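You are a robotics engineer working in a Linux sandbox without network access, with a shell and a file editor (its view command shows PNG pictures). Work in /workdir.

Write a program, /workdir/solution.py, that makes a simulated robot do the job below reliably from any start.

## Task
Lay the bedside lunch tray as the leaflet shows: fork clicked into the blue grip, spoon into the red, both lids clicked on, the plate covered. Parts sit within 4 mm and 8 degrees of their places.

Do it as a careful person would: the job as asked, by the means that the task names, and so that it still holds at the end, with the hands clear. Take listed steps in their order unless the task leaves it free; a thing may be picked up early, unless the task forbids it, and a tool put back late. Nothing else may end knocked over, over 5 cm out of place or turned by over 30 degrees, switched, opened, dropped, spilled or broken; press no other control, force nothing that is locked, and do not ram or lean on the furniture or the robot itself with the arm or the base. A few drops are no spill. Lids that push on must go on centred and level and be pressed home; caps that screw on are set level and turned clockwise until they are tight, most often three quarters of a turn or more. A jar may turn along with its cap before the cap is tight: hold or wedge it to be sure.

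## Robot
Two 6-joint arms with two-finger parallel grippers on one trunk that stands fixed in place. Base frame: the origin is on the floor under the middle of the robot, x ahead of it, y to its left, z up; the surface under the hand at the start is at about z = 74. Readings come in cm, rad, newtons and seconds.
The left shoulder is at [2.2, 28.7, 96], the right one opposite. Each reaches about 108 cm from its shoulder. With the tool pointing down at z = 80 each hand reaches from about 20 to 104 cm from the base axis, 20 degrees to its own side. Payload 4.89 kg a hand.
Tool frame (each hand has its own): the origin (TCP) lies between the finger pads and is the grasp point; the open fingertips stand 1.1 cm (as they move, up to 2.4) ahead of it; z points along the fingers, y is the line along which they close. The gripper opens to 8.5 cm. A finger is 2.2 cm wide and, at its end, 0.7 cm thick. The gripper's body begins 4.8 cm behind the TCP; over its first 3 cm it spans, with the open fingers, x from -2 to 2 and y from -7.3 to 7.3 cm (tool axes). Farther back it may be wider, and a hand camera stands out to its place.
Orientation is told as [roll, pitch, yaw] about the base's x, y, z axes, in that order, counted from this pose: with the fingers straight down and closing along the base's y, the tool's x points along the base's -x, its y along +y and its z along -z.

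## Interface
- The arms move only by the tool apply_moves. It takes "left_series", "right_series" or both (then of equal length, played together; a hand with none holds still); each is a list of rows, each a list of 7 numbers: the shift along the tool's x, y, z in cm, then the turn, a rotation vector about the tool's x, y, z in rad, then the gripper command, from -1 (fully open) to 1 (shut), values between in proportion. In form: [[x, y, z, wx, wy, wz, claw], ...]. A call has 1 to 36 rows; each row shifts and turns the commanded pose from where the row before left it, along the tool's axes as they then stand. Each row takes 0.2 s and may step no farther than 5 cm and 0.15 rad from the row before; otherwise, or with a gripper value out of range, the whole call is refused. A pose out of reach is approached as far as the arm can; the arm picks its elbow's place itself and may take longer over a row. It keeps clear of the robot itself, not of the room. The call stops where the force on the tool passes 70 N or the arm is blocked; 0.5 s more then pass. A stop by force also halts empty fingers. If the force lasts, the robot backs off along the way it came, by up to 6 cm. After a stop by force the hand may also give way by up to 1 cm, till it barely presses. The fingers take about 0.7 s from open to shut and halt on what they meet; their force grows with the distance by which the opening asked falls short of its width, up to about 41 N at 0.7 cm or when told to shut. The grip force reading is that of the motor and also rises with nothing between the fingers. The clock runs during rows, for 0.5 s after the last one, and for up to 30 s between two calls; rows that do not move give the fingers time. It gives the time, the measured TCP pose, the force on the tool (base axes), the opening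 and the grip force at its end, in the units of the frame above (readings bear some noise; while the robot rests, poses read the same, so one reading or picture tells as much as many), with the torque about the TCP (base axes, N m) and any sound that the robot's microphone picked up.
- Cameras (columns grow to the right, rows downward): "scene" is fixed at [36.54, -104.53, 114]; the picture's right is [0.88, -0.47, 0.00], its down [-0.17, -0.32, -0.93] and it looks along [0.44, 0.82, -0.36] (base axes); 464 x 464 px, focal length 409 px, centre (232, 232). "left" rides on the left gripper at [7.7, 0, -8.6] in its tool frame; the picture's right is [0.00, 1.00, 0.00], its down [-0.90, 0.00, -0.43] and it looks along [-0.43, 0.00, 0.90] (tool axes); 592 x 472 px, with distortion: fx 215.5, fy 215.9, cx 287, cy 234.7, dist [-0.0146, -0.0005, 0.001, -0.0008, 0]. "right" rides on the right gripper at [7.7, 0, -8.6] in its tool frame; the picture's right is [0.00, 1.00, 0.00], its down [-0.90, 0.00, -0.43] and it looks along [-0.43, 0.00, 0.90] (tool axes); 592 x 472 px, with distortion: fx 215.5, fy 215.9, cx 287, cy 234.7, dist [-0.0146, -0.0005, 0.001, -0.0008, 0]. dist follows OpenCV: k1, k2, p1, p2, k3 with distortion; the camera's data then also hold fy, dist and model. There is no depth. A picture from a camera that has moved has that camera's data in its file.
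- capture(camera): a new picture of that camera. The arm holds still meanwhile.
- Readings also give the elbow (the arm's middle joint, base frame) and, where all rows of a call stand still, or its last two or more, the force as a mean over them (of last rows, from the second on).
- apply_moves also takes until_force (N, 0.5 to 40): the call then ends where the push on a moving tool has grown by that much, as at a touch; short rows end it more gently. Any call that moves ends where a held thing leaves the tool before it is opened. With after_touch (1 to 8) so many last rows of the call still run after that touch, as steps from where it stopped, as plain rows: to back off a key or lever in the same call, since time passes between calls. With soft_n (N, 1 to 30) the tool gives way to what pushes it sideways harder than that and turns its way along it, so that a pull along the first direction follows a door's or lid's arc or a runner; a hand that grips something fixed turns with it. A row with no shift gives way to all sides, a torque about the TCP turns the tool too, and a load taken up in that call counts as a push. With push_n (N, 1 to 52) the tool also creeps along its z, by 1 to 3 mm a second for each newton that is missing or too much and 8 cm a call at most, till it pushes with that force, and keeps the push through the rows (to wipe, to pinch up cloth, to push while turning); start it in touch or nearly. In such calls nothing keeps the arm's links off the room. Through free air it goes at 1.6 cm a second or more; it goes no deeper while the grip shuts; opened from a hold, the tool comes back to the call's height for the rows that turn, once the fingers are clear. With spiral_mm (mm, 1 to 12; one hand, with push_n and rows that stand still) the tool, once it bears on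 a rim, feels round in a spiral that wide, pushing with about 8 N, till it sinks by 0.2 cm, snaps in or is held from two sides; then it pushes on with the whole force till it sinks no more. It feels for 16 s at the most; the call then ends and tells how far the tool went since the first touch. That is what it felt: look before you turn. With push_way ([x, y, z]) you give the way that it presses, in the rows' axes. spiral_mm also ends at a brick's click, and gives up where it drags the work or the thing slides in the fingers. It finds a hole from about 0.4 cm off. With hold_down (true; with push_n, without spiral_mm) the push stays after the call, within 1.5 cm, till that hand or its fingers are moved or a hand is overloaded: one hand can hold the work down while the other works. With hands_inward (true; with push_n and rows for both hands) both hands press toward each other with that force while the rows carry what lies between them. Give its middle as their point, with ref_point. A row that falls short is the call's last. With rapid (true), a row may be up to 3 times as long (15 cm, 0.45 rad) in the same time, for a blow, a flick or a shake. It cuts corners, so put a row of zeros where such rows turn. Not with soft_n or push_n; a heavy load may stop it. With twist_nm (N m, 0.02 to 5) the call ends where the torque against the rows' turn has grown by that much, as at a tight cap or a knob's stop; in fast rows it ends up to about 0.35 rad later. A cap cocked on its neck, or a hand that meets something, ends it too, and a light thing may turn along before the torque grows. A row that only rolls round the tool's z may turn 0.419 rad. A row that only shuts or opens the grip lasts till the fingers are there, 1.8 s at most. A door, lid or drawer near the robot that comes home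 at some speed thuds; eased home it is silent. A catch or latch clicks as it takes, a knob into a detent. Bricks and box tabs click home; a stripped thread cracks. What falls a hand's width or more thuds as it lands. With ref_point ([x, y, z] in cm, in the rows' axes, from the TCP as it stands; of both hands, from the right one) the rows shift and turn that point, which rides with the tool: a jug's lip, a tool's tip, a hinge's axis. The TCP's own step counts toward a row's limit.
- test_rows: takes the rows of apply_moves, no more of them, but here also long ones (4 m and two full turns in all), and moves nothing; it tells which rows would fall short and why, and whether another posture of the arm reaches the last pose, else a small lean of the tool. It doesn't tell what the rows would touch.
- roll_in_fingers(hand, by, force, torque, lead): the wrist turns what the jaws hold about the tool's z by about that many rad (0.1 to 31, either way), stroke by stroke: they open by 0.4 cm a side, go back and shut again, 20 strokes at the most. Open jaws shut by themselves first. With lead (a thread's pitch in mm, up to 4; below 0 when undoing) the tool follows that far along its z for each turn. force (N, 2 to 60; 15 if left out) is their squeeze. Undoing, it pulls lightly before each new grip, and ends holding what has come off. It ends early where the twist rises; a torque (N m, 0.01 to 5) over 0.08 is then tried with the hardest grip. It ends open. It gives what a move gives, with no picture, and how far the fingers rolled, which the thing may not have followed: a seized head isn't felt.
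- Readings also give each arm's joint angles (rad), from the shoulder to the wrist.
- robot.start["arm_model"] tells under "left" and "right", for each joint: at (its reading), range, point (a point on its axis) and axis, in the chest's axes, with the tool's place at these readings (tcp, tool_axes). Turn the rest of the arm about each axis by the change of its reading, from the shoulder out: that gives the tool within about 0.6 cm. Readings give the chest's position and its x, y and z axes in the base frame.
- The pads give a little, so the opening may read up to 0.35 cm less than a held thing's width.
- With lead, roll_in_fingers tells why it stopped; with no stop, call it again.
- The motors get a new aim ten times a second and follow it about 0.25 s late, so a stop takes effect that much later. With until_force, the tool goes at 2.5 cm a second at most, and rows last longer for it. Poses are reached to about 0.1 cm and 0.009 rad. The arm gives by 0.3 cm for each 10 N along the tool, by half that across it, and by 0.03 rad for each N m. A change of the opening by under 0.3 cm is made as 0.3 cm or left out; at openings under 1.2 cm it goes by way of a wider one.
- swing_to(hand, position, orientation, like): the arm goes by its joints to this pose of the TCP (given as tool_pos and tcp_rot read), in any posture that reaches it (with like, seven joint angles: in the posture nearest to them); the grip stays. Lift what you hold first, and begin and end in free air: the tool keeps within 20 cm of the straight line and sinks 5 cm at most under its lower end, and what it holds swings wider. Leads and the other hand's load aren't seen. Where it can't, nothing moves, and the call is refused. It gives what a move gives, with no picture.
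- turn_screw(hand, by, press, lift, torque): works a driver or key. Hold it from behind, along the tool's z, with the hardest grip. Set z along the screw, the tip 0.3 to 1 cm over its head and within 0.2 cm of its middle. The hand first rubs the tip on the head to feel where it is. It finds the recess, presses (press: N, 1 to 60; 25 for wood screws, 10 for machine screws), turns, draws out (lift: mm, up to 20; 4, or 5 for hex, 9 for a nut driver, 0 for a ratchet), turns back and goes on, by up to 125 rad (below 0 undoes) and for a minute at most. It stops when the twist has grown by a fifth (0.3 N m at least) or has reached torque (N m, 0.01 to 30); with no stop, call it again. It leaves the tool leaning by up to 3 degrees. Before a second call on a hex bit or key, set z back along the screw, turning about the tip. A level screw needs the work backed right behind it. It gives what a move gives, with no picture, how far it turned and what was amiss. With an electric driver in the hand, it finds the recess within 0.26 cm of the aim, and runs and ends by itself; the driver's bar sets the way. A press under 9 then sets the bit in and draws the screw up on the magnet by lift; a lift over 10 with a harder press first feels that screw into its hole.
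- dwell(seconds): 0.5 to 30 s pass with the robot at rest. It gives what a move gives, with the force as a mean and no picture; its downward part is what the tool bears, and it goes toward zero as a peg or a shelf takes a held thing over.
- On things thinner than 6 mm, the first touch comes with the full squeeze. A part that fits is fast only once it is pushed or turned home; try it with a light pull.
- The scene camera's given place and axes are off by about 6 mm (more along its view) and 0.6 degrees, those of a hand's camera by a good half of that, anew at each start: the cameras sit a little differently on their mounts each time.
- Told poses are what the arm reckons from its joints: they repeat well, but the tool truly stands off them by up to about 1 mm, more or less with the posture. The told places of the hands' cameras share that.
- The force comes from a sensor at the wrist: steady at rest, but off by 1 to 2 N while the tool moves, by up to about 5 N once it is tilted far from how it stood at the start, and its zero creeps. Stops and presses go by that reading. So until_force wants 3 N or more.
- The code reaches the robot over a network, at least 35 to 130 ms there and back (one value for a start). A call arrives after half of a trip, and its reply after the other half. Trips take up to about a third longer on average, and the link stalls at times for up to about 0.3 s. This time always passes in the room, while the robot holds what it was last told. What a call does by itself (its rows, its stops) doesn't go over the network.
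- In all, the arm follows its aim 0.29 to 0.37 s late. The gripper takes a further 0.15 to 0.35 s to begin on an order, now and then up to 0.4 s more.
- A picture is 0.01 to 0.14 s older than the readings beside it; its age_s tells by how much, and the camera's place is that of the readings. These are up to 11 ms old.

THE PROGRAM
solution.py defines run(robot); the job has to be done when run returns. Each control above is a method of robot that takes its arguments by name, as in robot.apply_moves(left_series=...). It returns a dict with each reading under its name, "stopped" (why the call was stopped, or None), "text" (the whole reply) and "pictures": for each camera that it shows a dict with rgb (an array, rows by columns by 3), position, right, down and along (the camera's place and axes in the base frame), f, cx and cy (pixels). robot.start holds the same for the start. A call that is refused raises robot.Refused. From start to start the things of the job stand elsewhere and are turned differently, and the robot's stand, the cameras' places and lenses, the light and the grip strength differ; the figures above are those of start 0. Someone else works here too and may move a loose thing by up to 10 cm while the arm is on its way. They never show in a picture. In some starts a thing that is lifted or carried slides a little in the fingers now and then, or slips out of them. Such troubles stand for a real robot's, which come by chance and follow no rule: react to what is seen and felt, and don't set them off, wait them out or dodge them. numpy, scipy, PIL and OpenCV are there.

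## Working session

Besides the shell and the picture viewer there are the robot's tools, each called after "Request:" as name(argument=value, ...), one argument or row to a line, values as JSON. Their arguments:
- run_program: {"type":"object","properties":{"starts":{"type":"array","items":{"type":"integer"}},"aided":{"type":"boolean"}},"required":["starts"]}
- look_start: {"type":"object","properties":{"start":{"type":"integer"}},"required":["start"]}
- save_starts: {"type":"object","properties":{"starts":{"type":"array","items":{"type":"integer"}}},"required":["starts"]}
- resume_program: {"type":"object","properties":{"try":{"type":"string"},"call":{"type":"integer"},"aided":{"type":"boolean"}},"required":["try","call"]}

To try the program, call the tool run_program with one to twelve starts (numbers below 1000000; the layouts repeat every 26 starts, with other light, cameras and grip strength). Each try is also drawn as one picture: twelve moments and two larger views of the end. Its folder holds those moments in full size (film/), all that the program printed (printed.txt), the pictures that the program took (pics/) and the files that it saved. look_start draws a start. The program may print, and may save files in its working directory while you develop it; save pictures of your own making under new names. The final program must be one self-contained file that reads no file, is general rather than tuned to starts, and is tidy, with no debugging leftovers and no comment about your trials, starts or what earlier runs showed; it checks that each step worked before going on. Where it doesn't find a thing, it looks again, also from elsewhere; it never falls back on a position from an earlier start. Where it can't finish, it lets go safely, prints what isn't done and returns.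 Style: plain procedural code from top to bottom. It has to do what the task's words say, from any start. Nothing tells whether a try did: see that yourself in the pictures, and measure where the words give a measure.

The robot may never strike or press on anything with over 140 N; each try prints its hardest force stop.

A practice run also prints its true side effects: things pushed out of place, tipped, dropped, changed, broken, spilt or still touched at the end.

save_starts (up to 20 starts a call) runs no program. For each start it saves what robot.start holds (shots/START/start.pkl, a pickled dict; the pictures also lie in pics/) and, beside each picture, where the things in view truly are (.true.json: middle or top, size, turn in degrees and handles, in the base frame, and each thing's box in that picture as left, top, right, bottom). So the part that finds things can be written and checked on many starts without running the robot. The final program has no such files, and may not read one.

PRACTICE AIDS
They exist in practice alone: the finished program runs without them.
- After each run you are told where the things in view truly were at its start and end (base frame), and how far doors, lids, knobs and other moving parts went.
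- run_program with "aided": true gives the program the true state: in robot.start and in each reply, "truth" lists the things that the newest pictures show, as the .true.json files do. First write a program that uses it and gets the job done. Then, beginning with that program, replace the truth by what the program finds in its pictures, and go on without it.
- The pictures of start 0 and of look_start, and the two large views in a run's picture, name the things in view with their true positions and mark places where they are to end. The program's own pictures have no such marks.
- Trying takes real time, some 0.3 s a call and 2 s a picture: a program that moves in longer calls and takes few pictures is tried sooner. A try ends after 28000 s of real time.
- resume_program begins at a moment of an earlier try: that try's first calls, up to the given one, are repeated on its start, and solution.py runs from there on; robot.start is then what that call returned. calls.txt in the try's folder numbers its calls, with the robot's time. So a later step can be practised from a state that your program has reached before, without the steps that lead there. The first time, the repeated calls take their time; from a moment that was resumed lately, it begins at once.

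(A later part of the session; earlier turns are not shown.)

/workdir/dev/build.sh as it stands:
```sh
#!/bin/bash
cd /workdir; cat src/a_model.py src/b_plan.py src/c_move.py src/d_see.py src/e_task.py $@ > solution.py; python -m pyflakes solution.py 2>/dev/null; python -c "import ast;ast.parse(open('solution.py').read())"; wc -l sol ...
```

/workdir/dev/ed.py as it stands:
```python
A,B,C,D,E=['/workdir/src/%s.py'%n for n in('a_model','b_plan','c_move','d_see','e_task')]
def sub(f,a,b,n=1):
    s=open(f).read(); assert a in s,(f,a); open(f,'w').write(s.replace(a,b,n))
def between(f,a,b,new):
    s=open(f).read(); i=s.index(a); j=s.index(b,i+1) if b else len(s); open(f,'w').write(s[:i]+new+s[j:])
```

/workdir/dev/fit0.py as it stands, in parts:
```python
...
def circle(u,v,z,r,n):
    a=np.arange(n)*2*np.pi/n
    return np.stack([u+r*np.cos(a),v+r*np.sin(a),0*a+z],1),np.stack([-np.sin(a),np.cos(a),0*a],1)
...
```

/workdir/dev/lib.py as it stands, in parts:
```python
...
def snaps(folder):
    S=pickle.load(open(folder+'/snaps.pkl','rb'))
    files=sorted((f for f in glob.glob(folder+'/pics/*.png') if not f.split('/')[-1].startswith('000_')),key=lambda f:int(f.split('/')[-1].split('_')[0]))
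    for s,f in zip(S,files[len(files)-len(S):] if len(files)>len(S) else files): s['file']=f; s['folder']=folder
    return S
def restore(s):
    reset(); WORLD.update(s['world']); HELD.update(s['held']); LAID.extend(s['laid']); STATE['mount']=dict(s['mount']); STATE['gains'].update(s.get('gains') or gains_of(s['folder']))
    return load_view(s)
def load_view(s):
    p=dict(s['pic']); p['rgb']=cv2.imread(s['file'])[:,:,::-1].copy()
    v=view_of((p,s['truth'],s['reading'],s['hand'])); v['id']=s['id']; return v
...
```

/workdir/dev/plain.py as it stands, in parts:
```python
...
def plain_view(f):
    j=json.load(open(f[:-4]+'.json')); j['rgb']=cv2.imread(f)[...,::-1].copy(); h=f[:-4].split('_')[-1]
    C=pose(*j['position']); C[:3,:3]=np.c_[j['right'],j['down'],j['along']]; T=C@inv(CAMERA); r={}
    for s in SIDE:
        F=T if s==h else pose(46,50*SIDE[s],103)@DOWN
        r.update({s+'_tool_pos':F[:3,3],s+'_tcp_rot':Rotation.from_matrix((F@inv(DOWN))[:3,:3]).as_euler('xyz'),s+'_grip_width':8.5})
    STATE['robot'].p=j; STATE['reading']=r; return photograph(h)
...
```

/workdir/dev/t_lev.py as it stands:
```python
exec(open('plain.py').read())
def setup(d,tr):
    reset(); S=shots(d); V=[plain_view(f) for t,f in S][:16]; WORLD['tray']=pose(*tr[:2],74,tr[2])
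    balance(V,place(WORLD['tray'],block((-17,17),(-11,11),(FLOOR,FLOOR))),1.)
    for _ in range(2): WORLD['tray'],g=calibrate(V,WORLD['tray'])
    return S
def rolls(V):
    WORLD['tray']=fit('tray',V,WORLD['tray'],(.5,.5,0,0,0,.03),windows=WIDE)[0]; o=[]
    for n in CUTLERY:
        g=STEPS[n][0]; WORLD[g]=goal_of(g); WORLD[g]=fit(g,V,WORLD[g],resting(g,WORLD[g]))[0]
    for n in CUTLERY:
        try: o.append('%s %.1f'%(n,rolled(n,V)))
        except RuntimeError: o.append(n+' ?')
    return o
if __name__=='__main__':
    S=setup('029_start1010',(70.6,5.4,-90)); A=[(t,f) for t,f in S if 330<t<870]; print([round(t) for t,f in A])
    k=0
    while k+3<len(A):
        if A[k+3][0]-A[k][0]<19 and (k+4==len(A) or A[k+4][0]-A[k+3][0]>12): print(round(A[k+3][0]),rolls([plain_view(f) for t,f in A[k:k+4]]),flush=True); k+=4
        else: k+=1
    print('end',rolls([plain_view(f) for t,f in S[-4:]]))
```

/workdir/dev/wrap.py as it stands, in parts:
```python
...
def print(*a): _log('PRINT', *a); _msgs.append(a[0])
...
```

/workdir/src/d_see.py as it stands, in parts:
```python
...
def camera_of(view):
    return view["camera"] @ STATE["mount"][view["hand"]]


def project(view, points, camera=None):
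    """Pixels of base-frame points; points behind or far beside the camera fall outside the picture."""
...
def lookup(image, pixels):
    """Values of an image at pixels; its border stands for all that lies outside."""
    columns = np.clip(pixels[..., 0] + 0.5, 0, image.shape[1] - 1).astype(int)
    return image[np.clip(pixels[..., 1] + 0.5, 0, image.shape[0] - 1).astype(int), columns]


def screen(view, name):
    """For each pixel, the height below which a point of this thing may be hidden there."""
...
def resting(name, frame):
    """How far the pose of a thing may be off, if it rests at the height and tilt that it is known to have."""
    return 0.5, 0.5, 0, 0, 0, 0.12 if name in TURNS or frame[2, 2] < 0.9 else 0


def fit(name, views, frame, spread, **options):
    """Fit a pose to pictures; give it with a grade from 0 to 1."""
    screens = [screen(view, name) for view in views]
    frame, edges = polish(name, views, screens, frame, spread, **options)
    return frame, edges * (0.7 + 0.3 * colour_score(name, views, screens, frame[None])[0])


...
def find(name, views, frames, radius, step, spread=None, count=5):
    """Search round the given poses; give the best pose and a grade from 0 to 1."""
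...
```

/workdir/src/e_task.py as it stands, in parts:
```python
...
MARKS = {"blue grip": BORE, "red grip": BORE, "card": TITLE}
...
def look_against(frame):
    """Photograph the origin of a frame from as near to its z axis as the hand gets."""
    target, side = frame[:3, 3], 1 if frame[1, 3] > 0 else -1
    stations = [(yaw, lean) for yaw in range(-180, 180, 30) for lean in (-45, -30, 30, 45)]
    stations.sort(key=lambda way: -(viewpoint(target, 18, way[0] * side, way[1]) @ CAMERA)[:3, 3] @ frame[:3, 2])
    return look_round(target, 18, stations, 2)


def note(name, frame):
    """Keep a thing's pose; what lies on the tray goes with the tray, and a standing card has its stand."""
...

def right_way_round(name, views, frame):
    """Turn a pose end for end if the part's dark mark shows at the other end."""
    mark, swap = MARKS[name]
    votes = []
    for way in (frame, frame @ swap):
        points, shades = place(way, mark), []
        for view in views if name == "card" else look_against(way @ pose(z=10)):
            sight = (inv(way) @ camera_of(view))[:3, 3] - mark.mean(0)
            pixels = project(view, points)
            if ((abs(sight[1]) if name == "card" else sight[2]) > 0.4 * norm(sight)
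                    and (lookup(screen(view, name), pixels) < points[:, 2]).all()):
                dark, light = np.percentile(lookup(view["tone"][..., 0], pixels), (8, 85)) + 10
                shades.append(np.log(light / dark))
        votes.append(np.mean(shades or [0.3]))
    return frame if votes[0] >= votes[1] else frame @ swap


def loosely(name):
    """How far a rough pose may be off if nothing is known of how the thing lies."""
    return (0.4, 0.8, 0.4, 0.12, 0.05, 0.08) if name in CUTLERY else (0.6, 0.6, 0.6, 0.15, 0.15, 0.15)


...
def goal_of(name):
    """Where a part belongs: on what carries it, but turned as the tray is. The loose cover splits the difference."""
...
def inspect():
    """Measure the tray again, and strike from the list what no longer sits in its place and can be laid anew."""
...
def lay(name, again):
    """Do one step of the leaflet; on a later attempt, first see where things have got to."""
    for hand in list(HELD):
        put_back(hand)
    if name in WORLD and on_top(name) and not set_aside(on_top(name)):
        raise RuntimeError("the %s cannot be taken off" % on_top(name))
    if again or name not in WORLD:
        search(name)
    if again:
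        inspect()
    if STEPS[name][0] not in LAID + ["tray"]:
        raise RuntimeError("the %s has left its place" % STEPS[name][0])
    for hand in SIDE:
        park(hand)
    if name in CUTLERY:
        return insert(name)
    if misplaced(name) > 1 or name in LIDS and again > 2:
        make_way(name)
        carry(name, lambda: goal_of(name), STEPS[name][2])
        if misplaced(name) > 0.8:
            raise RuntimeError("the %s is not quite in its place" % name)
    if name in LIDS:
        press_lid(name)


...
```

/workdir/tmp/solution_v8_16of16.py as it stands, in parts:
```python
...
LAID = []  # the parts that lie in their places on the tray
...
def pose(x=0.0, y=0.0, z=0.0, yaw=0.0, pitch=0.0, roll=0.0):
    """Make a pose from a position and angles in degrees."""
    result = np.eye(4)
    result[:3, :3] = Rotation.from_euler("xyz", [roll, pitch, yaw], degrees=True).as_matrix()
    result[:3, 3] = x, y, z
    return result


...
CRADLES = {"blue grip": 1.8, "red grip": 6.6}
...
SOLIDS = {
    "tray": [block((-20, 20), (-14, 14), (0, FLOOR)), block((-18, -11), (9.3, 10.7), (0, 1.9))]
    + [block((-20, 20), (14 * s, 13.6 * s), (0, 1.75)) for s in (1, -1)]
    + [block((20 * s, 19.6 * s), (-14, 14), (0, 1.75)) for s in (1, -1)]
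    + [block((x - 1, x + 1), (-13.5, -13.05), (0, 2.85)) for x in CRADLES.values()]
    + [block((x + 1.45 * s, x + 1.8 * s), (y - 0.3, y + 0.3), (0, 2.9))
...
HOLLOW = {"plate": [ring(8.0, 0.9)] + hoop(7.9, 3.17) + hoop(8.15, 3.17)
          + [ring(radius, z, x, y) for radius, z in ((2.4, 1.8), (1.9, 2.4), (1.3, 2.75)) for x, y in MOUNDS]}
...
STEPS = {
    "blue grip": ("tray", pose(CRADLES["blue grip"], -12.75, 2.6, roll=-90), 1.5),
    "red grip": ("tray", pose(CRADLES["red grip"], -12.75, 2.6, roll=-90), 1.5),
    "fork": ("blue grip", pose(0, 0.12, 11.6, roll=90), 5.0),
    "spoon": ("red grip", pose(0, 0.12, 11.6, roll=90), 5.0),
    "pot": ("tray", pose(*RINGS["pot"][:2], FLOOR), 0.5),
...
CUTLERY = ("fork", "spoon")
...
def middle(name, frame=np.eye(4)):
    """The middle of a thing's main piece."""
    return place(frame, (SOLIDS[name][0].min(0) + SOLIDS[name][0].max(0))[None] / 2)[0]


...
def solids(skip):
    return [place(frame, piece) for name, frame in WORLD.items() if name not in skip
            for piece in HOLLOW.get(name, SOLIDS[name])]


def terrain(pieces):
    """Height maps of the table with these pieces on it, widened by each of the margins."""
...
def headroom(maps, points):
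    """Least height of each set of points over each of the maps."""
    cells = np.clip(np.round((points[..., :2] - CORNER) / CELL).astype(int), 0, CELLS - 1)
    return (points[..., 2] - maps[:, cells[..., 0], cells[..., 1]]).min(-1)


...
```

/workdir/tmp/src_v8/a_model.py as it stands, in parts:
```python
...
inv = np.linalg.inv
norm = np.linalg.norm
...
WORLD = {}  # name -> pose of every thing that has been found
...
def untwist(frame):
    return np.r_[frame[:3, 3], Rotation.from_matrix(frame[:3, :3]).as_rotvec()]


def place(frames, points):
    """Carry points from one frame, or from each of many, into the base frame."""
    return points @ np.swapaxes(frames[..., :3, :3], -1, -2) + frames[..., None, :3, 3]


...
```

View /workdir/tmp/a.png

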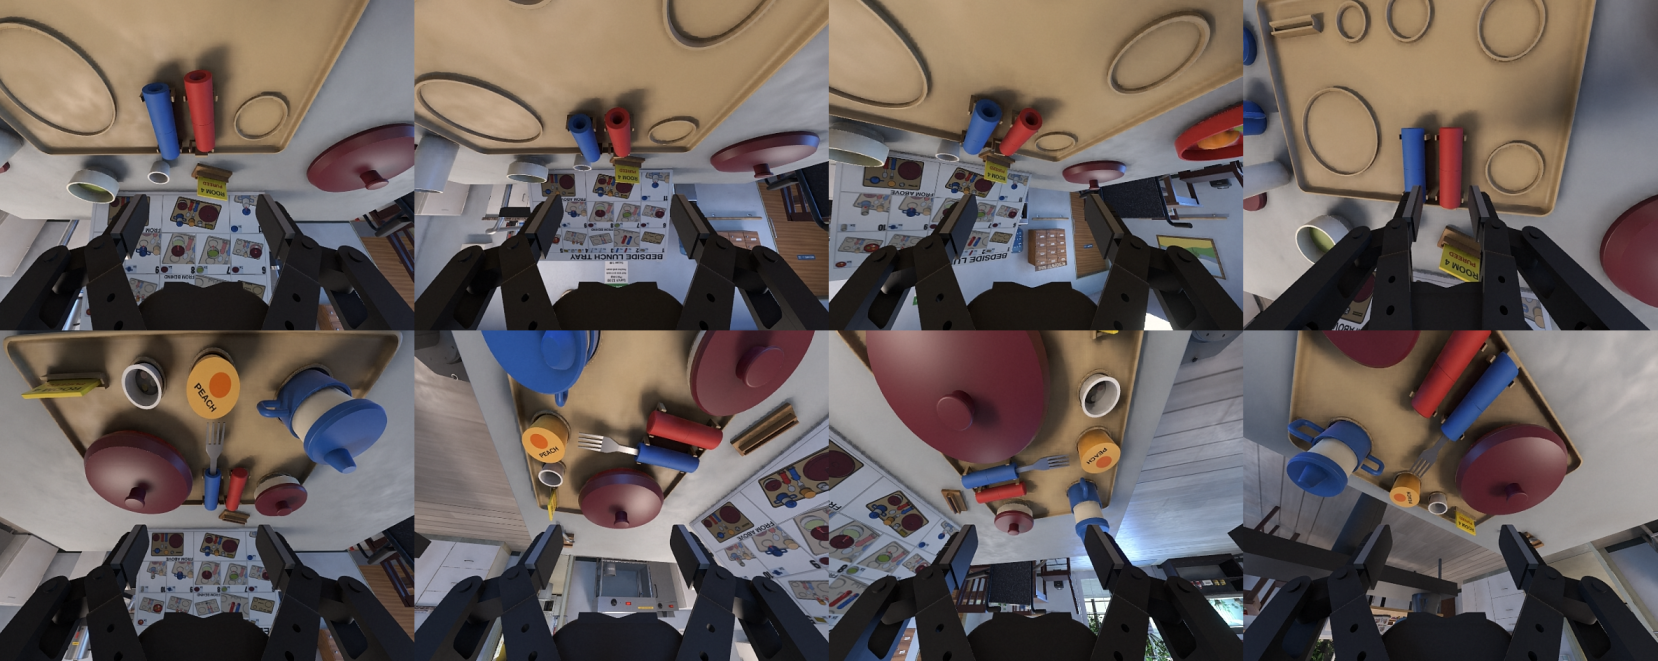

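```bash
cd /workdir/dev; cat > t_bore.py <<'EOF'
exec(open('t_lev.py').read().split("if __name__")[0])
S=setup('031_start1016',(74.7,3.5,91)); at=lambda *ts:[plain_view(f) for u,f in S if round(u) in ts]
n='red grip'; g='blue grip'
V=at(190,193,198,202,207,210,216,223)
WORLD[g]=goal_of(g); WORLD[g]=fit(g,V,WORLD[g],resting(g,WORLD[g]))[0]
frame,grade=find(n,V,[goal_of(n)],2.5,.3,loosely(n)); WORLD[n]=frame
print(grade, np.round(untwist(inv(goal_of(n))@frame),2))
mark,swap=MARKS[n]; I=[]
for way,ts in ((frame,(233,235,207)),(frame@swap,(227,229,210))):
    points=place(way,mark)
    for view in at(*ts):
        sight=(inv(way)@camera_of(view))[:3,3]-mark.mean(0); px=project(view,points)
        dark,light=np.percentile(lookup(view['tone'][...,0],px),(8,85))+10
        print(round(sight[2]/norm(sight),2),(lookup(screen(view,n),px)<points[:,2]).all(),round(np.log(light/dark),2),dark,light)
        c=px.mean(0).astype(int); im=view['rgb'] if 'rgb' in view else None
        f=[f for u,f in S if round(u) in ts][len(I)%3]; im=cv2.imread(f)
        z=cv2.resize(cv2.getRectSubPix(im,(64,64),tuple(c.astype(float))),None,fx=6,fy=6,interpolation=cv2.INTER_CUBIC)
        for p in px: cv2.circle(z,tuple(np.round((p-c+32)*6-.5).astype(int)),1,(0,255,0),-1)
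        I.append(z)
cv2.imwrite('../tmp/a.png',np.vstack([np.hstack(I[:3]),np.hstack(I[3:])]))
EOF
python t_bore.py; sed -n '/^def screen/,/^def sample/p' ../src/d_see.py; sed -n '/^def photograph/,/^def camera_of/p' ../src/d_see.py; grep -n "grip\|GRIP\|CRADLE" ../src/a_model.py ../src/d_see.py | cut -c1-170
```

```text
0.8764053646378853 [ 0.67  0.63  1.02  0.08 -0.09 -0.07]
0.4 True 0.39 38.66666603088379 56.916666984558105
0.84 False 1.14 18.533333396911623 57.916666984558105
0.77 False 1.05 20.06666660308838 57.249999046325684
-0.38 False 0.18 85.86666564941406 102.66666412353516
0.3 False 0.85 39.39999961853027 92.25000190734863
0.04 False 1.0 46.66666793823242 126.66666412353516
def screen(view, name):
    """For each pixel, the height below which a point of this thing may be hidden there."""
    held = name in [part for part, _ in HELD.values()]
    pieces = [] if held and name in SLIM else [(piece, np.inf) for piece in view["hands"]]
    if not held:
        slack = {"tray": 0.3, "fork": -1.0, "spoon": -1.0}
        pieces += [(piece, piece[:, 2].max() - slack.get(other, 0.8)) for other, frame in WORLD.items()
                   if other != name for piece in (place(frame, piece) for piece in SOLIDS[other])]
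    camera = camera_of(view)
    image = np.zeros(view["tone"].shape[:2], np.float32)
    for piece, top in sorted(pieces, key=lambda pair: pair[1]):
        piece = piece[(piece - camera[:3, 3]) @ camera[:3, 2] > 0.5]
        if len(piece):
            hull = cv2.convexHull(np.round(project(view, piece)).astype(np.int32))
            cv2.fillConvexPoly(image, hull, float(min(top, 1e3)))
    image[[0, -1]] = image[:, [0, -1]] = 1e3
    return cv2.dilate(image, np.ones((5, 5)))


def sample(lines, spacing):
def photograph(hand):
    """Take a picture with a hand's camera and prepare it for matching."""
    picture = STATE["robot"].capture(camera=hand)["pictures"][hand]
    told = pose(*picture["position"])
    told[:3, :3] = np.c_[picture["right"], picture["down"], picture["along"]]
    rgb = picture["rgb"][:380].astype(np.float32)
    red, green, blue = cv2.split(rgb)
    tone = cv2.merge([(red + green + blue) / 3, red - blue, 1.2 * green - 0.6 * (red + blue)])
    smooth = cv2.GaussianBlur(tone, (0, 0), 0.8)
    dx, dy = (cv2.Sobel(smooth, -1, a, 1 - a, scale=0.125) / (smooth[..., :1] + 40) for a in (1, 0))
    power = (dx * dx + dy * dy).sum(2)
    noise = float(np.sqrt(np.median(power)))
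    grain = np.dstack([(dx * dx - dy * dy).sum(2), 2 * (dx * dy).sum(2)]) / (power + (2 * noise + 0.01) ** 2)[..., None]
    nominal = tool(hand) @ CAMERA
    hands = [place(tool(side), piece)
             for side in SIDE for piece in hand_pieces(opening(side))[:5 if side == hand else 7]]
    return {"hand": hand, "hands": hands,
            "camera": nominal @ twist(untwist(inv(nominal) @ told) / 2),
            "focal": np.array([picture["f"], picture["fy"]]), "middle": np.array([picture["cx"], picture["cy"]]) - 0.5,
            "lens": picture["dist"], "tone": tone, "grain": grain, "noise": noise,
            "colour": (cv2.GaussianBlur(rgb, (0, 0), 1) / 255).astype(np.float16)}


def camera_of(view):
../src/a_model.py:106:CRADLES = {"blue grip": 1.8, "red grip": 6.6}
../src/a_model.py:108:GRIP = [turned((1.3, 0), (1.4, 0.15), (1.4, 9.8), (1.27, 10))]
../src/a_model.py:117:    + [block((x - 1, x + 1), (-13.5, -13.05), (0, 2.85)) for x in CRADLES.values()]
../src/a_model.py:119:       for x in CRADLES.values() for s in (1, -1) for y in (-4, -12)]
../src/a_model.py:124:    "blue grip": GRIP,
../src/a_model.py:125:    "red grip": GRIP,
../src/a_model.py:157:    "blue grip": (2.8, 0.0, 3.9, 0.0, 5.2, 0.8, 0.0, 110, 10, ALL_ROUND),
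../src/a_model.py:158:    "red grip": (2.8, 0.0, 3.9, 0.0, 5.2, 0.8, 0.0, 110, 10, ALL_ROUND),
../src/a_model.py:173:ALONG = {"blue grip": [(0, 0, -3), (0, 0, 3)], "red grip": [(0, 0, -3), (0, 0, 3)],
../src/a_model.py:179:    "blue grip": ("tray", pose(CRADLES["blue grip"], -12.75, 2.6, roll=-90), 1.5),
../src/a_model.py:180:    "red grip": ("tray", pose(CRADLES["red grip"], -12.75, 2.6, roll=-90), 1.5),
../src/a_model.py:181:    "fork": ("blue grip", pose(0, 0.12, 11.6, roll=90), 5.0),
../src/a_model.py:182:    "spoon": ("red grip", pose(0, 0.12, 11.6, roll=90), 5.0),
../src/a_model.py:196:TOPPLING = ("blue grip", "red grip", "card", "beaker", "cup", "pot", "holder")
../src/a_model.py:220:    """The gripper in its tool frame: two fingers, two linkages, body, cable block, camera."""
../src/d_see.py:29:    "blue grip": [ring(1.27, 10), ring(0.62, 10)],
../src/d_see.py:30:    "red grip": [ring(1.27, 10), ring(0.62, 10)],
../src/d_see.py:68:    "blue grip": {"blue": SPINE},
../src/d_see.py:69:    "red grip": {"red": SPINE},
```

View /workdir/tmp/a.png

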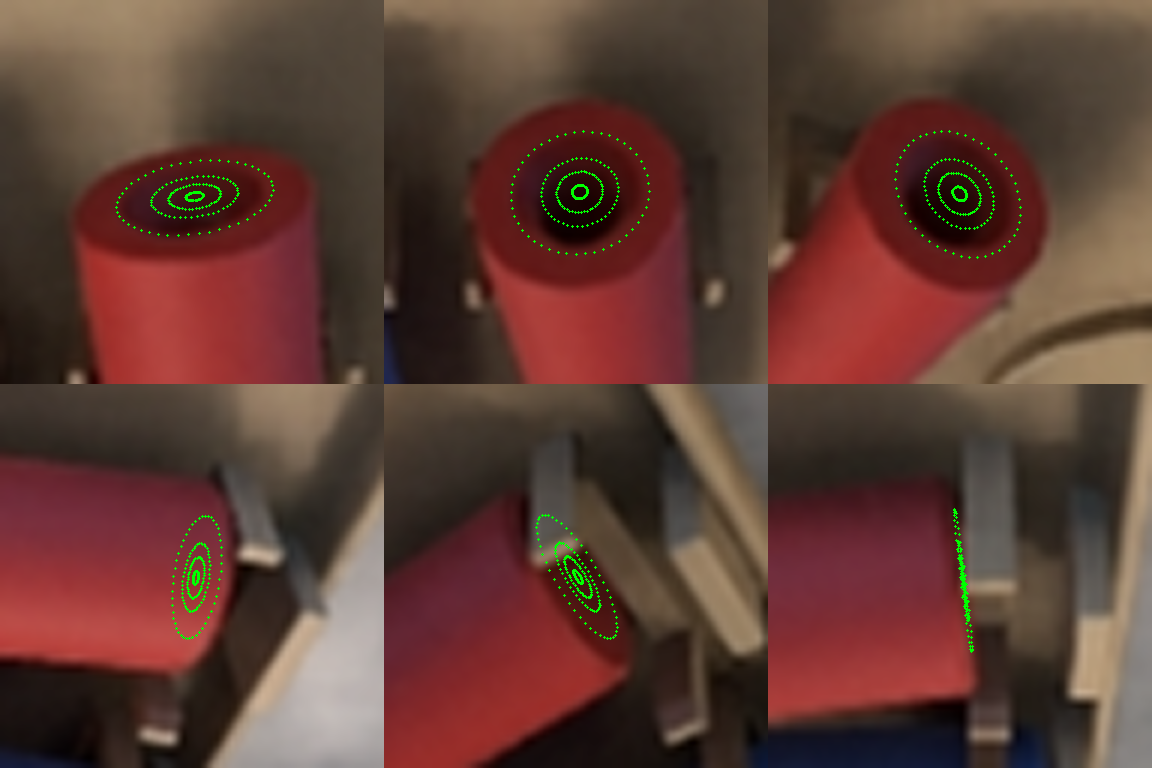

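```bash
cd /workdir; sed -n '/^def solids/,/^def strain/p' src/b_plan.py | head -110; grep -n "^def " src/a_model.py src/b_plan.py src/c_move.py | tr '\n' ' '; sed -n 100,122p src/a_model.py; sed -n '/^def goal_of/,/^def inspect/p' src/e_task.py
```

```text
def solids(skip):
    return [place(frame, piece) for name, frame in WORLD.items() if name not in skip
            for piece in HOLLOW.get(name, SOLIDS[name])]


def terrain(pieces):
    """Height maps of the table with these pieces on it, widened by each of the margins."""
    heights = np.full(CELLS, TABLE, np.float32)
    for piece in sorted(pieces, key=lambda points: points[:, 2].max()):
        cells = np.round((piece[:, 1::-1] - CORNER[::-1]) / CELL).astype(np.int32)
        cv2.fillConvexPoly(heights, cv2.convexHull(cells), float(piece[:, 2].max()))
    sizes = 2 * np.round(MARGINS[1:] / CELL).astype(int) + 1
    return np.stack([cv2.dilate(heights, cv2.getStructuringElement(cv2.MORPH_ELLIPSE, (size, size)))
                     for size in sizes])


def relief(hand, skip=(), extra=()):
    """Height maps of all that stands in this hand's way."""
    return terrain(solids(skip) + arm_pieces(OTHER[hand], tool(OTHER[hand])) + list(extra))


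def headroom(maps, points):
    """Least height of each set of points over each of the maps."""
    cells = np.clip(np.round((points[..., :2] - CORNER) / CELL).astype(int), 0, CELLS - 1)
    return (points[..., 2] - maps[:, cells[..., 0], cells[..., 1]]).min(-1)


def arm_points(links):
    return (links[:, :, None] + 5.0 * BALL[BALL[:, 2] <= 0]).reshape(len(links), -1, 3)


def strain(hand, tools, width, maps):
src/a_model.py:27:def pose(x=0.0, y=0.0, z=0.0, yaw=0.0, pitch=0.0, roll=0.0): src/a_model.py:35:def twist(vector): src/a_model.py:44:def untwist(frame): src/a_model.py:48:def place(frames, points): src/a_model.py:53:def heading(frame): src/a_model.py:57:def distance(first, second): src/a_model.py:61:def apart(first, second): src/a_model.py:66:def angle(first, second): src/a_model.py:76:def ring(radius, z, x=0.0, y=0.0): src/a_model.py:81:def turned(*profile, x=0.0, y=0.0): src/a_model.py:86:def hoop(radius, z, x=0.0, y=0.0): src/a_model.py:91:def block(xs, ys, zs, end=None): src/a_model.py:204:def middle(name, frame=np.eye(4)): src/a_model.py:209:def grounded(name, frame): src/a_model.py:214:def tip_ahead(width): src/a_model.py:219:def hand_pieces(width): src/b_plan.py:10:def tool(hand): src/b_plan.py:16:def opening(hand): src/b_plan.py:20:def arm(hand, tools): src/b_plan.py:46:def arm_pieces(hand, frame): src/b_plan.py:54:def solids(skip): src/b_plan.py:59:def terrain(pieces): src/b_plan.py:70:def relief(hand, skip=(), extra=()): src/b_plan.py:75:def headroom(maps, points): src/b_plan.py:81:def arm_points(links): src/b_plan.py:85:def strain(hand, tools, width, maps): src/b_plan.py:101:def backed_off(tools, share=1.0): src/b_plan.py:106:def approach_strain(hand, tools, width, maps): src/b_plan.py:114:def blend(start, end, shares, winding, delay): src/b_plan.py:127:def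 courses(hand, start, end, delay): src/b_plan.py:143:def route(hand, start, end, width, maps, load=(), delay=0.0): src/b_plan.py:182:def grasp_poses(spec, lean, out, along): src/b_plan.py:190:def reach_in(hand, name, tools, pads, width, maps): src/b_plan.py:203:def plan(name, start, goal): src/c_move.py:5:def send(hand, rows, **options): src/c_move.py:21:def follow(hand, path, step=3.5, **options): src/c_move.py:42:def move(hand, end, step=2.0, **options): src/c_move.py:50:def settle(hand, end): src/c_move.py:62:def travel(hand, end): src/c_move.py:78:def jaws(hand, width): src/c_move.py:86:def park(hand): src/c_move.py:93:def begin(robot): src/c_move.py:107:def viewpoint(target, away, yaw, lean):     return np.c_[a, b, c]


FLOOR = 0.7
RINGS = {"plate": (-10.5, -4.0, 6.33), "bowl": (14.6, -8.0, 3.34), "holder": (12.5, 7.8, 3.24),
         "pot": (1.2, 9.8, 2.58), "cup": (-6.2, 9.8, 1.98)}
CRADLES = {"blue grip": 1.8, "red grip": 6.6}
LEAN = pose(roll=-30)
GRIP = [turned((1.3, 0), (1.4, 0.15), (1.4, 9.8), (1.27, 10))]
MOUNDS = (3.2, 1.16), (-2.6, 2.19), (-0.59, -3.35)
HANDLE = block((-0.52, 0.52), (-6.6, 1.6), (0, 0.25))

# Every thing is a list of convex pieces. Cutlery has its origin where it is held.
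SOLIDS = {
    "tray": [block((-20, 20), (-14, 14), (0, FLOOR)), block((-18, -11), (9.3, 10.7), (0, 1.9))]
    + [block((-20, 20), (14 * s, 13.6 * s), (0, 1.75)) for s in (1, -1)]
    + [block((20 * s, 19.6 * s), (-14, 14), (0, 1.75)) for s in (1, -1)]
    + [block((x - 1, x + 1), (-13.5, -13.05), (0, 2.85)) for x in CRADLES.values()]
    + [block((x + 1.45 * s, x + 1.8 * s), (y - 0.3, y + 0.3), (0, 2.9))
       for x in CRADLES.values() for s in (1, -1) for y in (-4, -12)]
    + [piece for x, y, radius in RINGS.values() for piece in hoop(radius, 1.25, x, y)],
    "leaflet": [place(LEAN, block((-21, 21), (0, 0.5), (z, z + 2))) for z in range(0, 30, 2)],
    "rest": [block((-4.2, 4.2), (-5.35, 4.3), (0, 0.6)), block((-4.2, 4.2), (-5.2, -4.3), (0, 1.4))],
def goal_of(name):
    """Where a part belongs: on what carries it, but turned as the tray is. The loose cover splits the difference."""
    base, local, _ = STEPS[name]
    if base == "tray":
        return WORLD[base] @ local
    error = inv(WORLD[base]) @ goal_of(base)
    return WORLD[base] @ pose(*error[:2, 3] / 2 * (name == "cover"), yaw=heading(error)) @ local


def misplaced(name):
    """How far a part is from sitting in its place; over 1 is more than the play of its seat explains."""
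    error = inv(goal_of(name)) @ WORLD[name]
    shift = middle(name, WORLD[name]) - middle(name, goal_of(name))
    if name in CRADLES:
        shift -= np.clip(shift @ WORLD[name][:3, 2], -0.3, 0.6) * WORLD[name][:3, 2]
    period = GRASPS[name]["period"]
    turn = abs((heading(error) + period / 2) % period - period / 2) if period > 10 else 0
    return max(norm(shift[:2]) / 0.45, shift[2] / 0.25, -shift[2] / 0.6, turn / 6, angle(error[:3, 2], (0, 0, 1)) / 6)


def inspect():
```

```bash
cd /workdir; grep -n "^CELL\|^MARGINS\|^CORNER\|^HOLLOW" src/*.py; cat dev/t_flip.py | head -40; grep -l "right_way_round" -r runs/*/printed.txt | head; cd dev; python - <<'EOF'
exec(open('lib.py').read())
for d in sorted(glob.glob('../runs/0[12]*')+glob.glob('../runs/030*')):
    try: L=[s for s in snaps(d) if 'right_way_round' in s['tag']]
    except Exception as e: continue
    if L: print(d[8:],len(L),end='; ')
EOF
```

```text
src/a_model.py:146:HOLLOW = {"plate": [ring(8.0, 0.9)] + hoop(7.9, 3.17) + hoop(8.15, 3.17)
src/b_plan.py:4:CELL, CORNER, CELLS = 0.2, np.array([20.0, -90.0]), np.array([620, 900])
src/b_plan.py:5:MARGINS = np.array([0.0, 0.05, 0.2, 0.6, 1.0, 1.6, 2.4])
from lib import *
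for d in sorted(sum((glob.glob('../runs/'+a) for a in sys.argv[1:]),[])):
    S=[s for s in snaps(d) if 'inspect' in s['tag'] and 'spoon' in s['laid'] and 'fork' in s['laid']][:4]
    if not S: continue
    restore(S[-1]); V=[load_view(s) for s in S]; out=[]
    for n in CUTLERY:
        for roll in (0,180):
            f0=goal_of(n)@pose(z=.12)@pose(pitch=roll)@pose(z=-.12)
            f,g=fit(n,V,f0,(0.1,0.2,0,0,0.1,0.02))
            e=untwist(inv(f0)@f); out.append('%s%d %.2f (dz %.2f roll %.0f)'%(n[0],roll,g,e[2],np.degrees(e[4])))
    print(d[8:],' '.join(out))
025_start133 28; 025_start134 24; 025_start135 4; 025_start137 12; 025_start138 4; 025_start139 4; 025_start140 8; 026_start142 8; 026_start143 16; 026_start144 8; 026_start145 4; 026_start146 4; 026_start147 20; 030_start1001 4; 
```

```bash
cd /workdir/dev; python - <<'EOF'
exec(open('ed.py').read())
between(E,'def right_way_round','def loosely','''def in_sight(name, view, points):
    """Whether these points of a thing are in the picture, with no hand and no other thing in front of them."""
    rays = np.linspace(points, camera_of(view)[:3, 3], 120)[1:].reshape(1, -1, 3)
    return (headroom(terrain(solids([name])), rays)[0, 0] > 0
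            and lookup(screen(view, name), project(view, points)).max() < 1e3)


def right_way_round(name, views, frame):
    """Turn a pose end for end if the part's dark mark shows at the other end."""
    mark, swap = MARKS[name]
    votes = []
    for way in (frame, frame @ swap):
        points, shades = place(way, mark), []
        for view in views if name == "card" else look_against(way @ pose(z=10)):
            sight = (inv(way) @ camera_of(view))[:3, 3] - mark.mean(0)
            if (abs(sight[1]) if name == "card" else sight[2]) > 0.4 * norm(sight) and in_sight(name, view, points):
                dark, light = np.percentile(lookup(view["tone"][..., 0], project(view, points)), (8, 85)) + 10
                shades.append(np.log(light / dark))
        votes.append(np.mean(shades or [0.3]))
    return frame if votes[0] >= votes[1] else frame @ swap


''')
sub(E,'''    if again:
        inspect()
''','''    if again and name in CUTLERY:
        note(STEPS[name][0], right_way_round(STEPS[name][0], [], WORLD[STEPS[name][0]]))
    if again:
        inspect()
''')
EOF
./build.sh; cat > t_bore2.py <<'EOF'
exec(open('t_lev.py').read().split("if __name__")[0])
def row(n,way,view):
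    mark=MARKS[n][0]; points=place(way,mark); sight=(inv(way)@camera_of(view))[:3,3]-mark.mean(0); px=project(view,points)
    c=(abs(sight[1]) if n=='card' else sight[2])/norm(sight)
    if c<0.4: return ''
    dark,light=np.percentile(lookup(view['tone'][...,0],px),(8,85))+10
    return '%.2f(c%.1f %s%s) '%(np.log(light/dark),c,'o' if (lookup(screen(view,n),px)<points[:,2]).all() else '-','N' if in_sight(n,view,points) else '-')
if sys.argv[1]=='a':
    S=setup('031_start1016',(74.7,3.5,91)); at=lambda *ts:[plain_view(f) for u,f in S if round(u) in ts]
    V=at(190,193,198,202,207,210,216,223)
    for n in CRADLES: WORLD[n]=find(n,V,[goal_of(n)],2.5,.3,loosely(n))[0]
    V=at(190,207,223,227,229,233,235,238)
    for n in CRADLES: print(n,'near',*[row(n,WORLD[n],v) for v in V],'| far',*[row(n,WORLD[n]@MARKS[n][1],v) for v in V])
    V=[plain_view(f) for u,f in S if 560<u<582]
    for n in CRADLES: WORLD[n]=fit(n,V,goal_of(n),resting(n,goal_of(n)))[0]
    WORLD['fork']=goal_of('fork')
    V=[plain_view(f) for u,f in S if 500<u<800]
    for n in CRADLES: print(n,'near',*[row(n,WORLD[n],v) for v in V],'| far',*[row(n,WORLD[n]@MARKS[n][1],v) for v in V])
else:
    for d in sorted(glob.glob('../runs/02[56]*')+glob.glob('../runs/030*')):
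        A=snaps(d); L=[s for s in A if 'right_way_round' in s['tag']]
        for k in range(0,len(L)-3,4):
            restore(L[k+3]); V=[load_view(s) for s in L[k:k+4]]
            c=np.mean([camera_of(v)[:3,3] for v in V],0); n=min(CRADLES,key=lambda n:norm(middle(n,WORLD[n])-c) if n in WORLD and n not in LAID and abs(WORLD[n][2,2])<.8 else 99)
            print(d[8:],n,'z%.1f'%middle(n,WORLD[n])[2],'A',*[row(n,WORLD[n],v) for v in V[:2]],'| B',*[row(n,WORLD[n]@MARKS[n][1],v) for v in V[2:]])
EOF
python t_bore2.py a; python t_bore2.py b
```

```text
1680 solution.py
blue grip near 0.37(c0.4 -N)      0.98(c0.8 -N)  0.86(c0.8 -N)  0.53(c0.7 -N)  | far        
red grip near 0.42(c0.4 oN)  0.39(c0.4 oN)     1.14(c0.8 -N)  1.05(c0.8 -N)  0.82(c0.7 -N)  | far        
blue grip near 1.03(c0.5 --)     0.47(c0.4 --)     0.58(c0.7 --)                       0.99(c0.5 --)     0.37(c0.4 --)     0.60(c0.7 --)      | far                                           
red grip near 0.05(c0.5 -N)     0.47(c0.4 --)     0.09(c0.6 -N)                       0.05(c0.5 -N)     0.37(c0.4 --)     0.07(c0.7 -N)      | far                                           
025_start133 blue grip z75.3 A 0.11(c0.8 oN)  0.48(c0.6 --)  | B 0.94(c0.8 --)  0.68(c0.8 oN) 
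025_start133 blue grip z75.4 A 0.14(c0.8 --)  0.12(c0.6 --)  | B 0.91(c0.8 oN)  0.80(c0.8 oN) 
025_start133 blue grip z75.3 A 0.11(c0.7 --)  0.08(c0.6 --)  | B 0.80(c0.8 oN)  0.80(c0.7 -N) 
025_start133 blue grip z75.3 A 0.11(c0.8 -N)  0.08(c0.7 oN)  | B 0.82(c0.8 oN)  0.76(c0.7 -N) 
025_start133 blue grip z75.3 A 0.08(c0.8 -N)  0.10(c0.7 oN)  | B 0.88(c0.8 oN)  0.82(c0.7 -N) 
025_start133 blue grip z75.4 A 0.10(c0.8 -N)  0.10(c0.7 oN)  | B 0.78(c0.8 oN)  0.78(c0.7 -N) 
025_start133 blue grip z75.4 A 0.12(c0.8 -N)  0.10(c0.7 oN)  | B 0.90(c0.8 oN)  0.83(c0.7 -N) 
025_start134 red grip z75.4 A 0.47(c0.7 -N)  0.29(c0.6 oN)  | B 0.24(c0.8 --)  0.84(c0.7 --) 
025_start134 red grip z75.4 A 0.46(c0.7 -N)  0.31(c0.6 oN)  | B 1.65(c0.8 --)  0.25(c0.7 --) 
025_start134 red grip z75.4 A 0.47(c0.7 -N)  0.30(c0.6 oN)  | B 0.21(c0.8 -N)  0.17(c0.7 oN) 
025_start134 red grip z75.3 A 0.46(c0.7 --)  0.30(c0.6 --)  | B 0.13(c0.8 -N)  0.09(c0.7 oN) 
025_start134 red grip z75.4 A 0.44(c0.7 --)  0.30(c0.6 --)  | B 0.12(c0.8 --)  0.14(c0.7 --) 
025_start134 red grip z75.3 A 0.45(c0.6 --)  0.30(c0.6 --)  | B 0.14(c0.8 -N)  0.12(c0.8 -N) 
025_start135 red grip z76.4 A 1.00(c0.5 oN)  0.72(c0.4 oN)  | B 0.13(c0.8 oN)  0.13(c0.7 oN) 
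025_start137 blue grip z76.4 A 0.41(c0.6 oN)  0.35(c0.5 oN)  | B 0.08(c0.8 oN)  0.07(c0.8 oN) 
025_start137 red grip z76.1 A 0.42(c0.7 oN)  0.40(c0.6 oN)  | B 0.10(c0.8 oN)  0.12(c0.7 oN) 
025_start137 red grip z76.6 A 0.78(c0.7 -N)  0.48(c0.7 -N)  | B 0.90(c0.8 --)  0.89(c0.7 --) 
025_start138 blue grip z76.4 A 0.85(c0.6 oN)  0.77(c0.5 oN)  | B 0.16(c0.7 oN)  0.15(c0.7 oN) 
025_start139 red grip z75.4 A 0.74(c0.8 oN)  0.49(c0.7 oN)  | B 0.08(c0.8 oN)  0.08(c0.7 oN) 
025_start140 blue grip z75.4 A 0.07(c0.8 oN)  0.09(c0.7 oN)  | B 1.12(c0.8 oN)  0.69(c0.7 oN) 
025_start140 blue grip z76.6 A 0.72(c0.7 -N)  0.84(c0.6 -N)  | B 0.62(c0.8 --)  0.48(c0.7 --) 
026_start142 red grip z76.4 A 1.00(c0.8 oN)  0.75(c0.7 oN)  | B 0.14(c0.8 oN)  0.11(c0.7 oN) 
026_start142 red grip z76.5 A 0.98(c0.8 oN)  0.78(c0.7 oN)  | B 0.11(c0.8 oN)  0.10(c0.7 oN) 
026_start143 red grip z75.4 A 0.32(c0.8 oN)  0.30(c0.6 oN)  | B 0.07(c0.8 oN)  0.08(c0.8 oN) 
026_start143 red grip z75.4 A 0.37(c0.7 oN)  0.30(c0.6 oN)  | B 0.10(c0.8 oN)  0.08(c0.7 oN) 
026_start143 red grip z75.4 A 0.46(c0.8 oN)  0.37(c0.6 oN)  | B 0.10(c0.8 oN)  0.09(c0.7 -N) 
026_start143 red grip z76.6 A 1.29(c0.8 --)  1.03(c0.7 --)  | B 0.08(c0.7 -N)  0.07(c0.5 -N) 
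026_start144 blue grip z75.4 A 0.42(c0.8 oN)  0.54(c0.8 oN)  | B 0.13(c0.8 oN)  0.11(c0.8 oN) 
026_start144 blue grip z75.4 A 0.40(c0.8 oN)  0.46(c0.8 oN)  | B 0.13(c0.8 oN)  0.11(c0.8 oN) 
026_start145 red grip z76.8 A 0.65(c0.7 oN)  0.56(c0.6 oN)  | B 0.09(c0.9 oN)  0.08(c0.8 oN) 
026_start146 red grip z77.1 A 0.10(c0.5 oN)  0.11(c0.5 oN)  | B 1.62(c1.0 oN)  1.44(c0.9 oN) 
026_start147 blue grip z76.1 A 1.06(c0.7 oN)  0.85(c0.5 oN)  | B 0.10(c0.8 oN)  0.10(c0.7 oN) 
026_start147 blue grip z76.1 A 1.08(c0.7 oN)  0.84(c0.6 oN)  | B 0.11(c0.8 oN)  0.11(c0.7 oN) 
026_start147 red grip z76.1 A 1.06(c0.7 oN)  0.56(c0.6 oN)  | B 0.11(c0.8 oN)  0.11(c0.7 -N) 
026_start147 red grip z76.0 A 1.04(c0.7 oN)  0.54(c0.6 oN)  | B 0.08(c0.8 oN)  0.09(c0.7 -N) 
026_start147 red grip z76.1 A 1.00(c0.6 oN)  0.51(c0.6 oN)  | B 0.11(c0.8 oN)  0.09(c0.7 -N) 
030_start1001 blue grip z76.6 A 0.54(c0.7 -N)  0.37(c0.6 -N)  | B 0.64(c0.8 --)  0.72(c0.7 --) 
```

```bash
cd /workdir/dev; cat > t_bore3.py <<'EOF'
exec(open('t_lev.py').read().split("if __name__")[0])
I=[]
for d,ks in (('025_start133',(0,1,2)),('025_start134',(0,3,4)),('026_start143',(3,))):
    L=[s for s in snaps('../runs/'+d) if 'right_way_round' in s['tag']]
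    for k in ks:
        k*=4; restore(L[k+3]); V=[load_view(s) for s in L[k:k+4]]
        c=np.mean([camera_of(v)[:3,3] for v in V],0); n=min(CRADLES,key=lambda n:norm(middle(n,WORLD[n])-c) if n in WORLD and n not in LAID and abs(WORLD[n][2,2])<.8 else 99)
        o=[];R=[]
        for j,view in enumerate(V):
            way=WORLD[n] if j<2 else WORLD[n]@MARKS[n][1]; points=place(way,MARKS[n][0]); rays=np.linspace(points,camera_of(view)[:3,3],120)[1:].reshape(1,-1,3); px=project(view,points)
            bad=[m for m in WORLD if m!=n and headroom(terrain([place(WORLD[m],p) for p in HOLLOW.get(m,SOLIDS[m])]),rays)[0,0]<=0]
            o.append('%s %s'%(bad,'hand' if lookup(screen(view,n),px).max()>=1e3 else ''))
            im=(view['colour'].astype(np.float32)[...,::-1]*255).astype(np.uint8); cc=px.mean(0).astype(int)
            z=cv2.resize(cv2.getRectSubPix(im,(90,90),tuple(cc.astype(float))),None,fx=2,fy=2,interpolation=cv2.INTER_CUBIC)
            for p in px[-48::3]: cv2.circle(z,tuple(np.round((p-cc+45)*2-.5).astype(int)),0,(0,255,0),-1)
            R.append(z)
        I.append(np.vstack(R)); print(d,k,o)
cv2.imwrite('../tmp/a.png',np.hstack(I))
EOF
python t_bore3.py
```

```text
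025_start133 0 ['[] ', "['plate'] ", "['tray'] ", '[] ']
025_start133 4 ["['plate'] ", "['plate'] ", '[] ', '[] ']
025_start133 8 ["['plate'] ", "['plate'] ", '[] ', '[] ']
025_start134 0 ['[] ', '[] ', "['plate'] ", "['plate'] "]
025_start134 12 ["['cover'] ", "['cover'] ", '[] ', '[] ']
025_start134 16 ["['cover'] ", "['cover'] ", "['cover'] ", "['cover'] "]
026_start143 12 ["['tray'] ", "['tray'] ", '[] ', '[] ']
```

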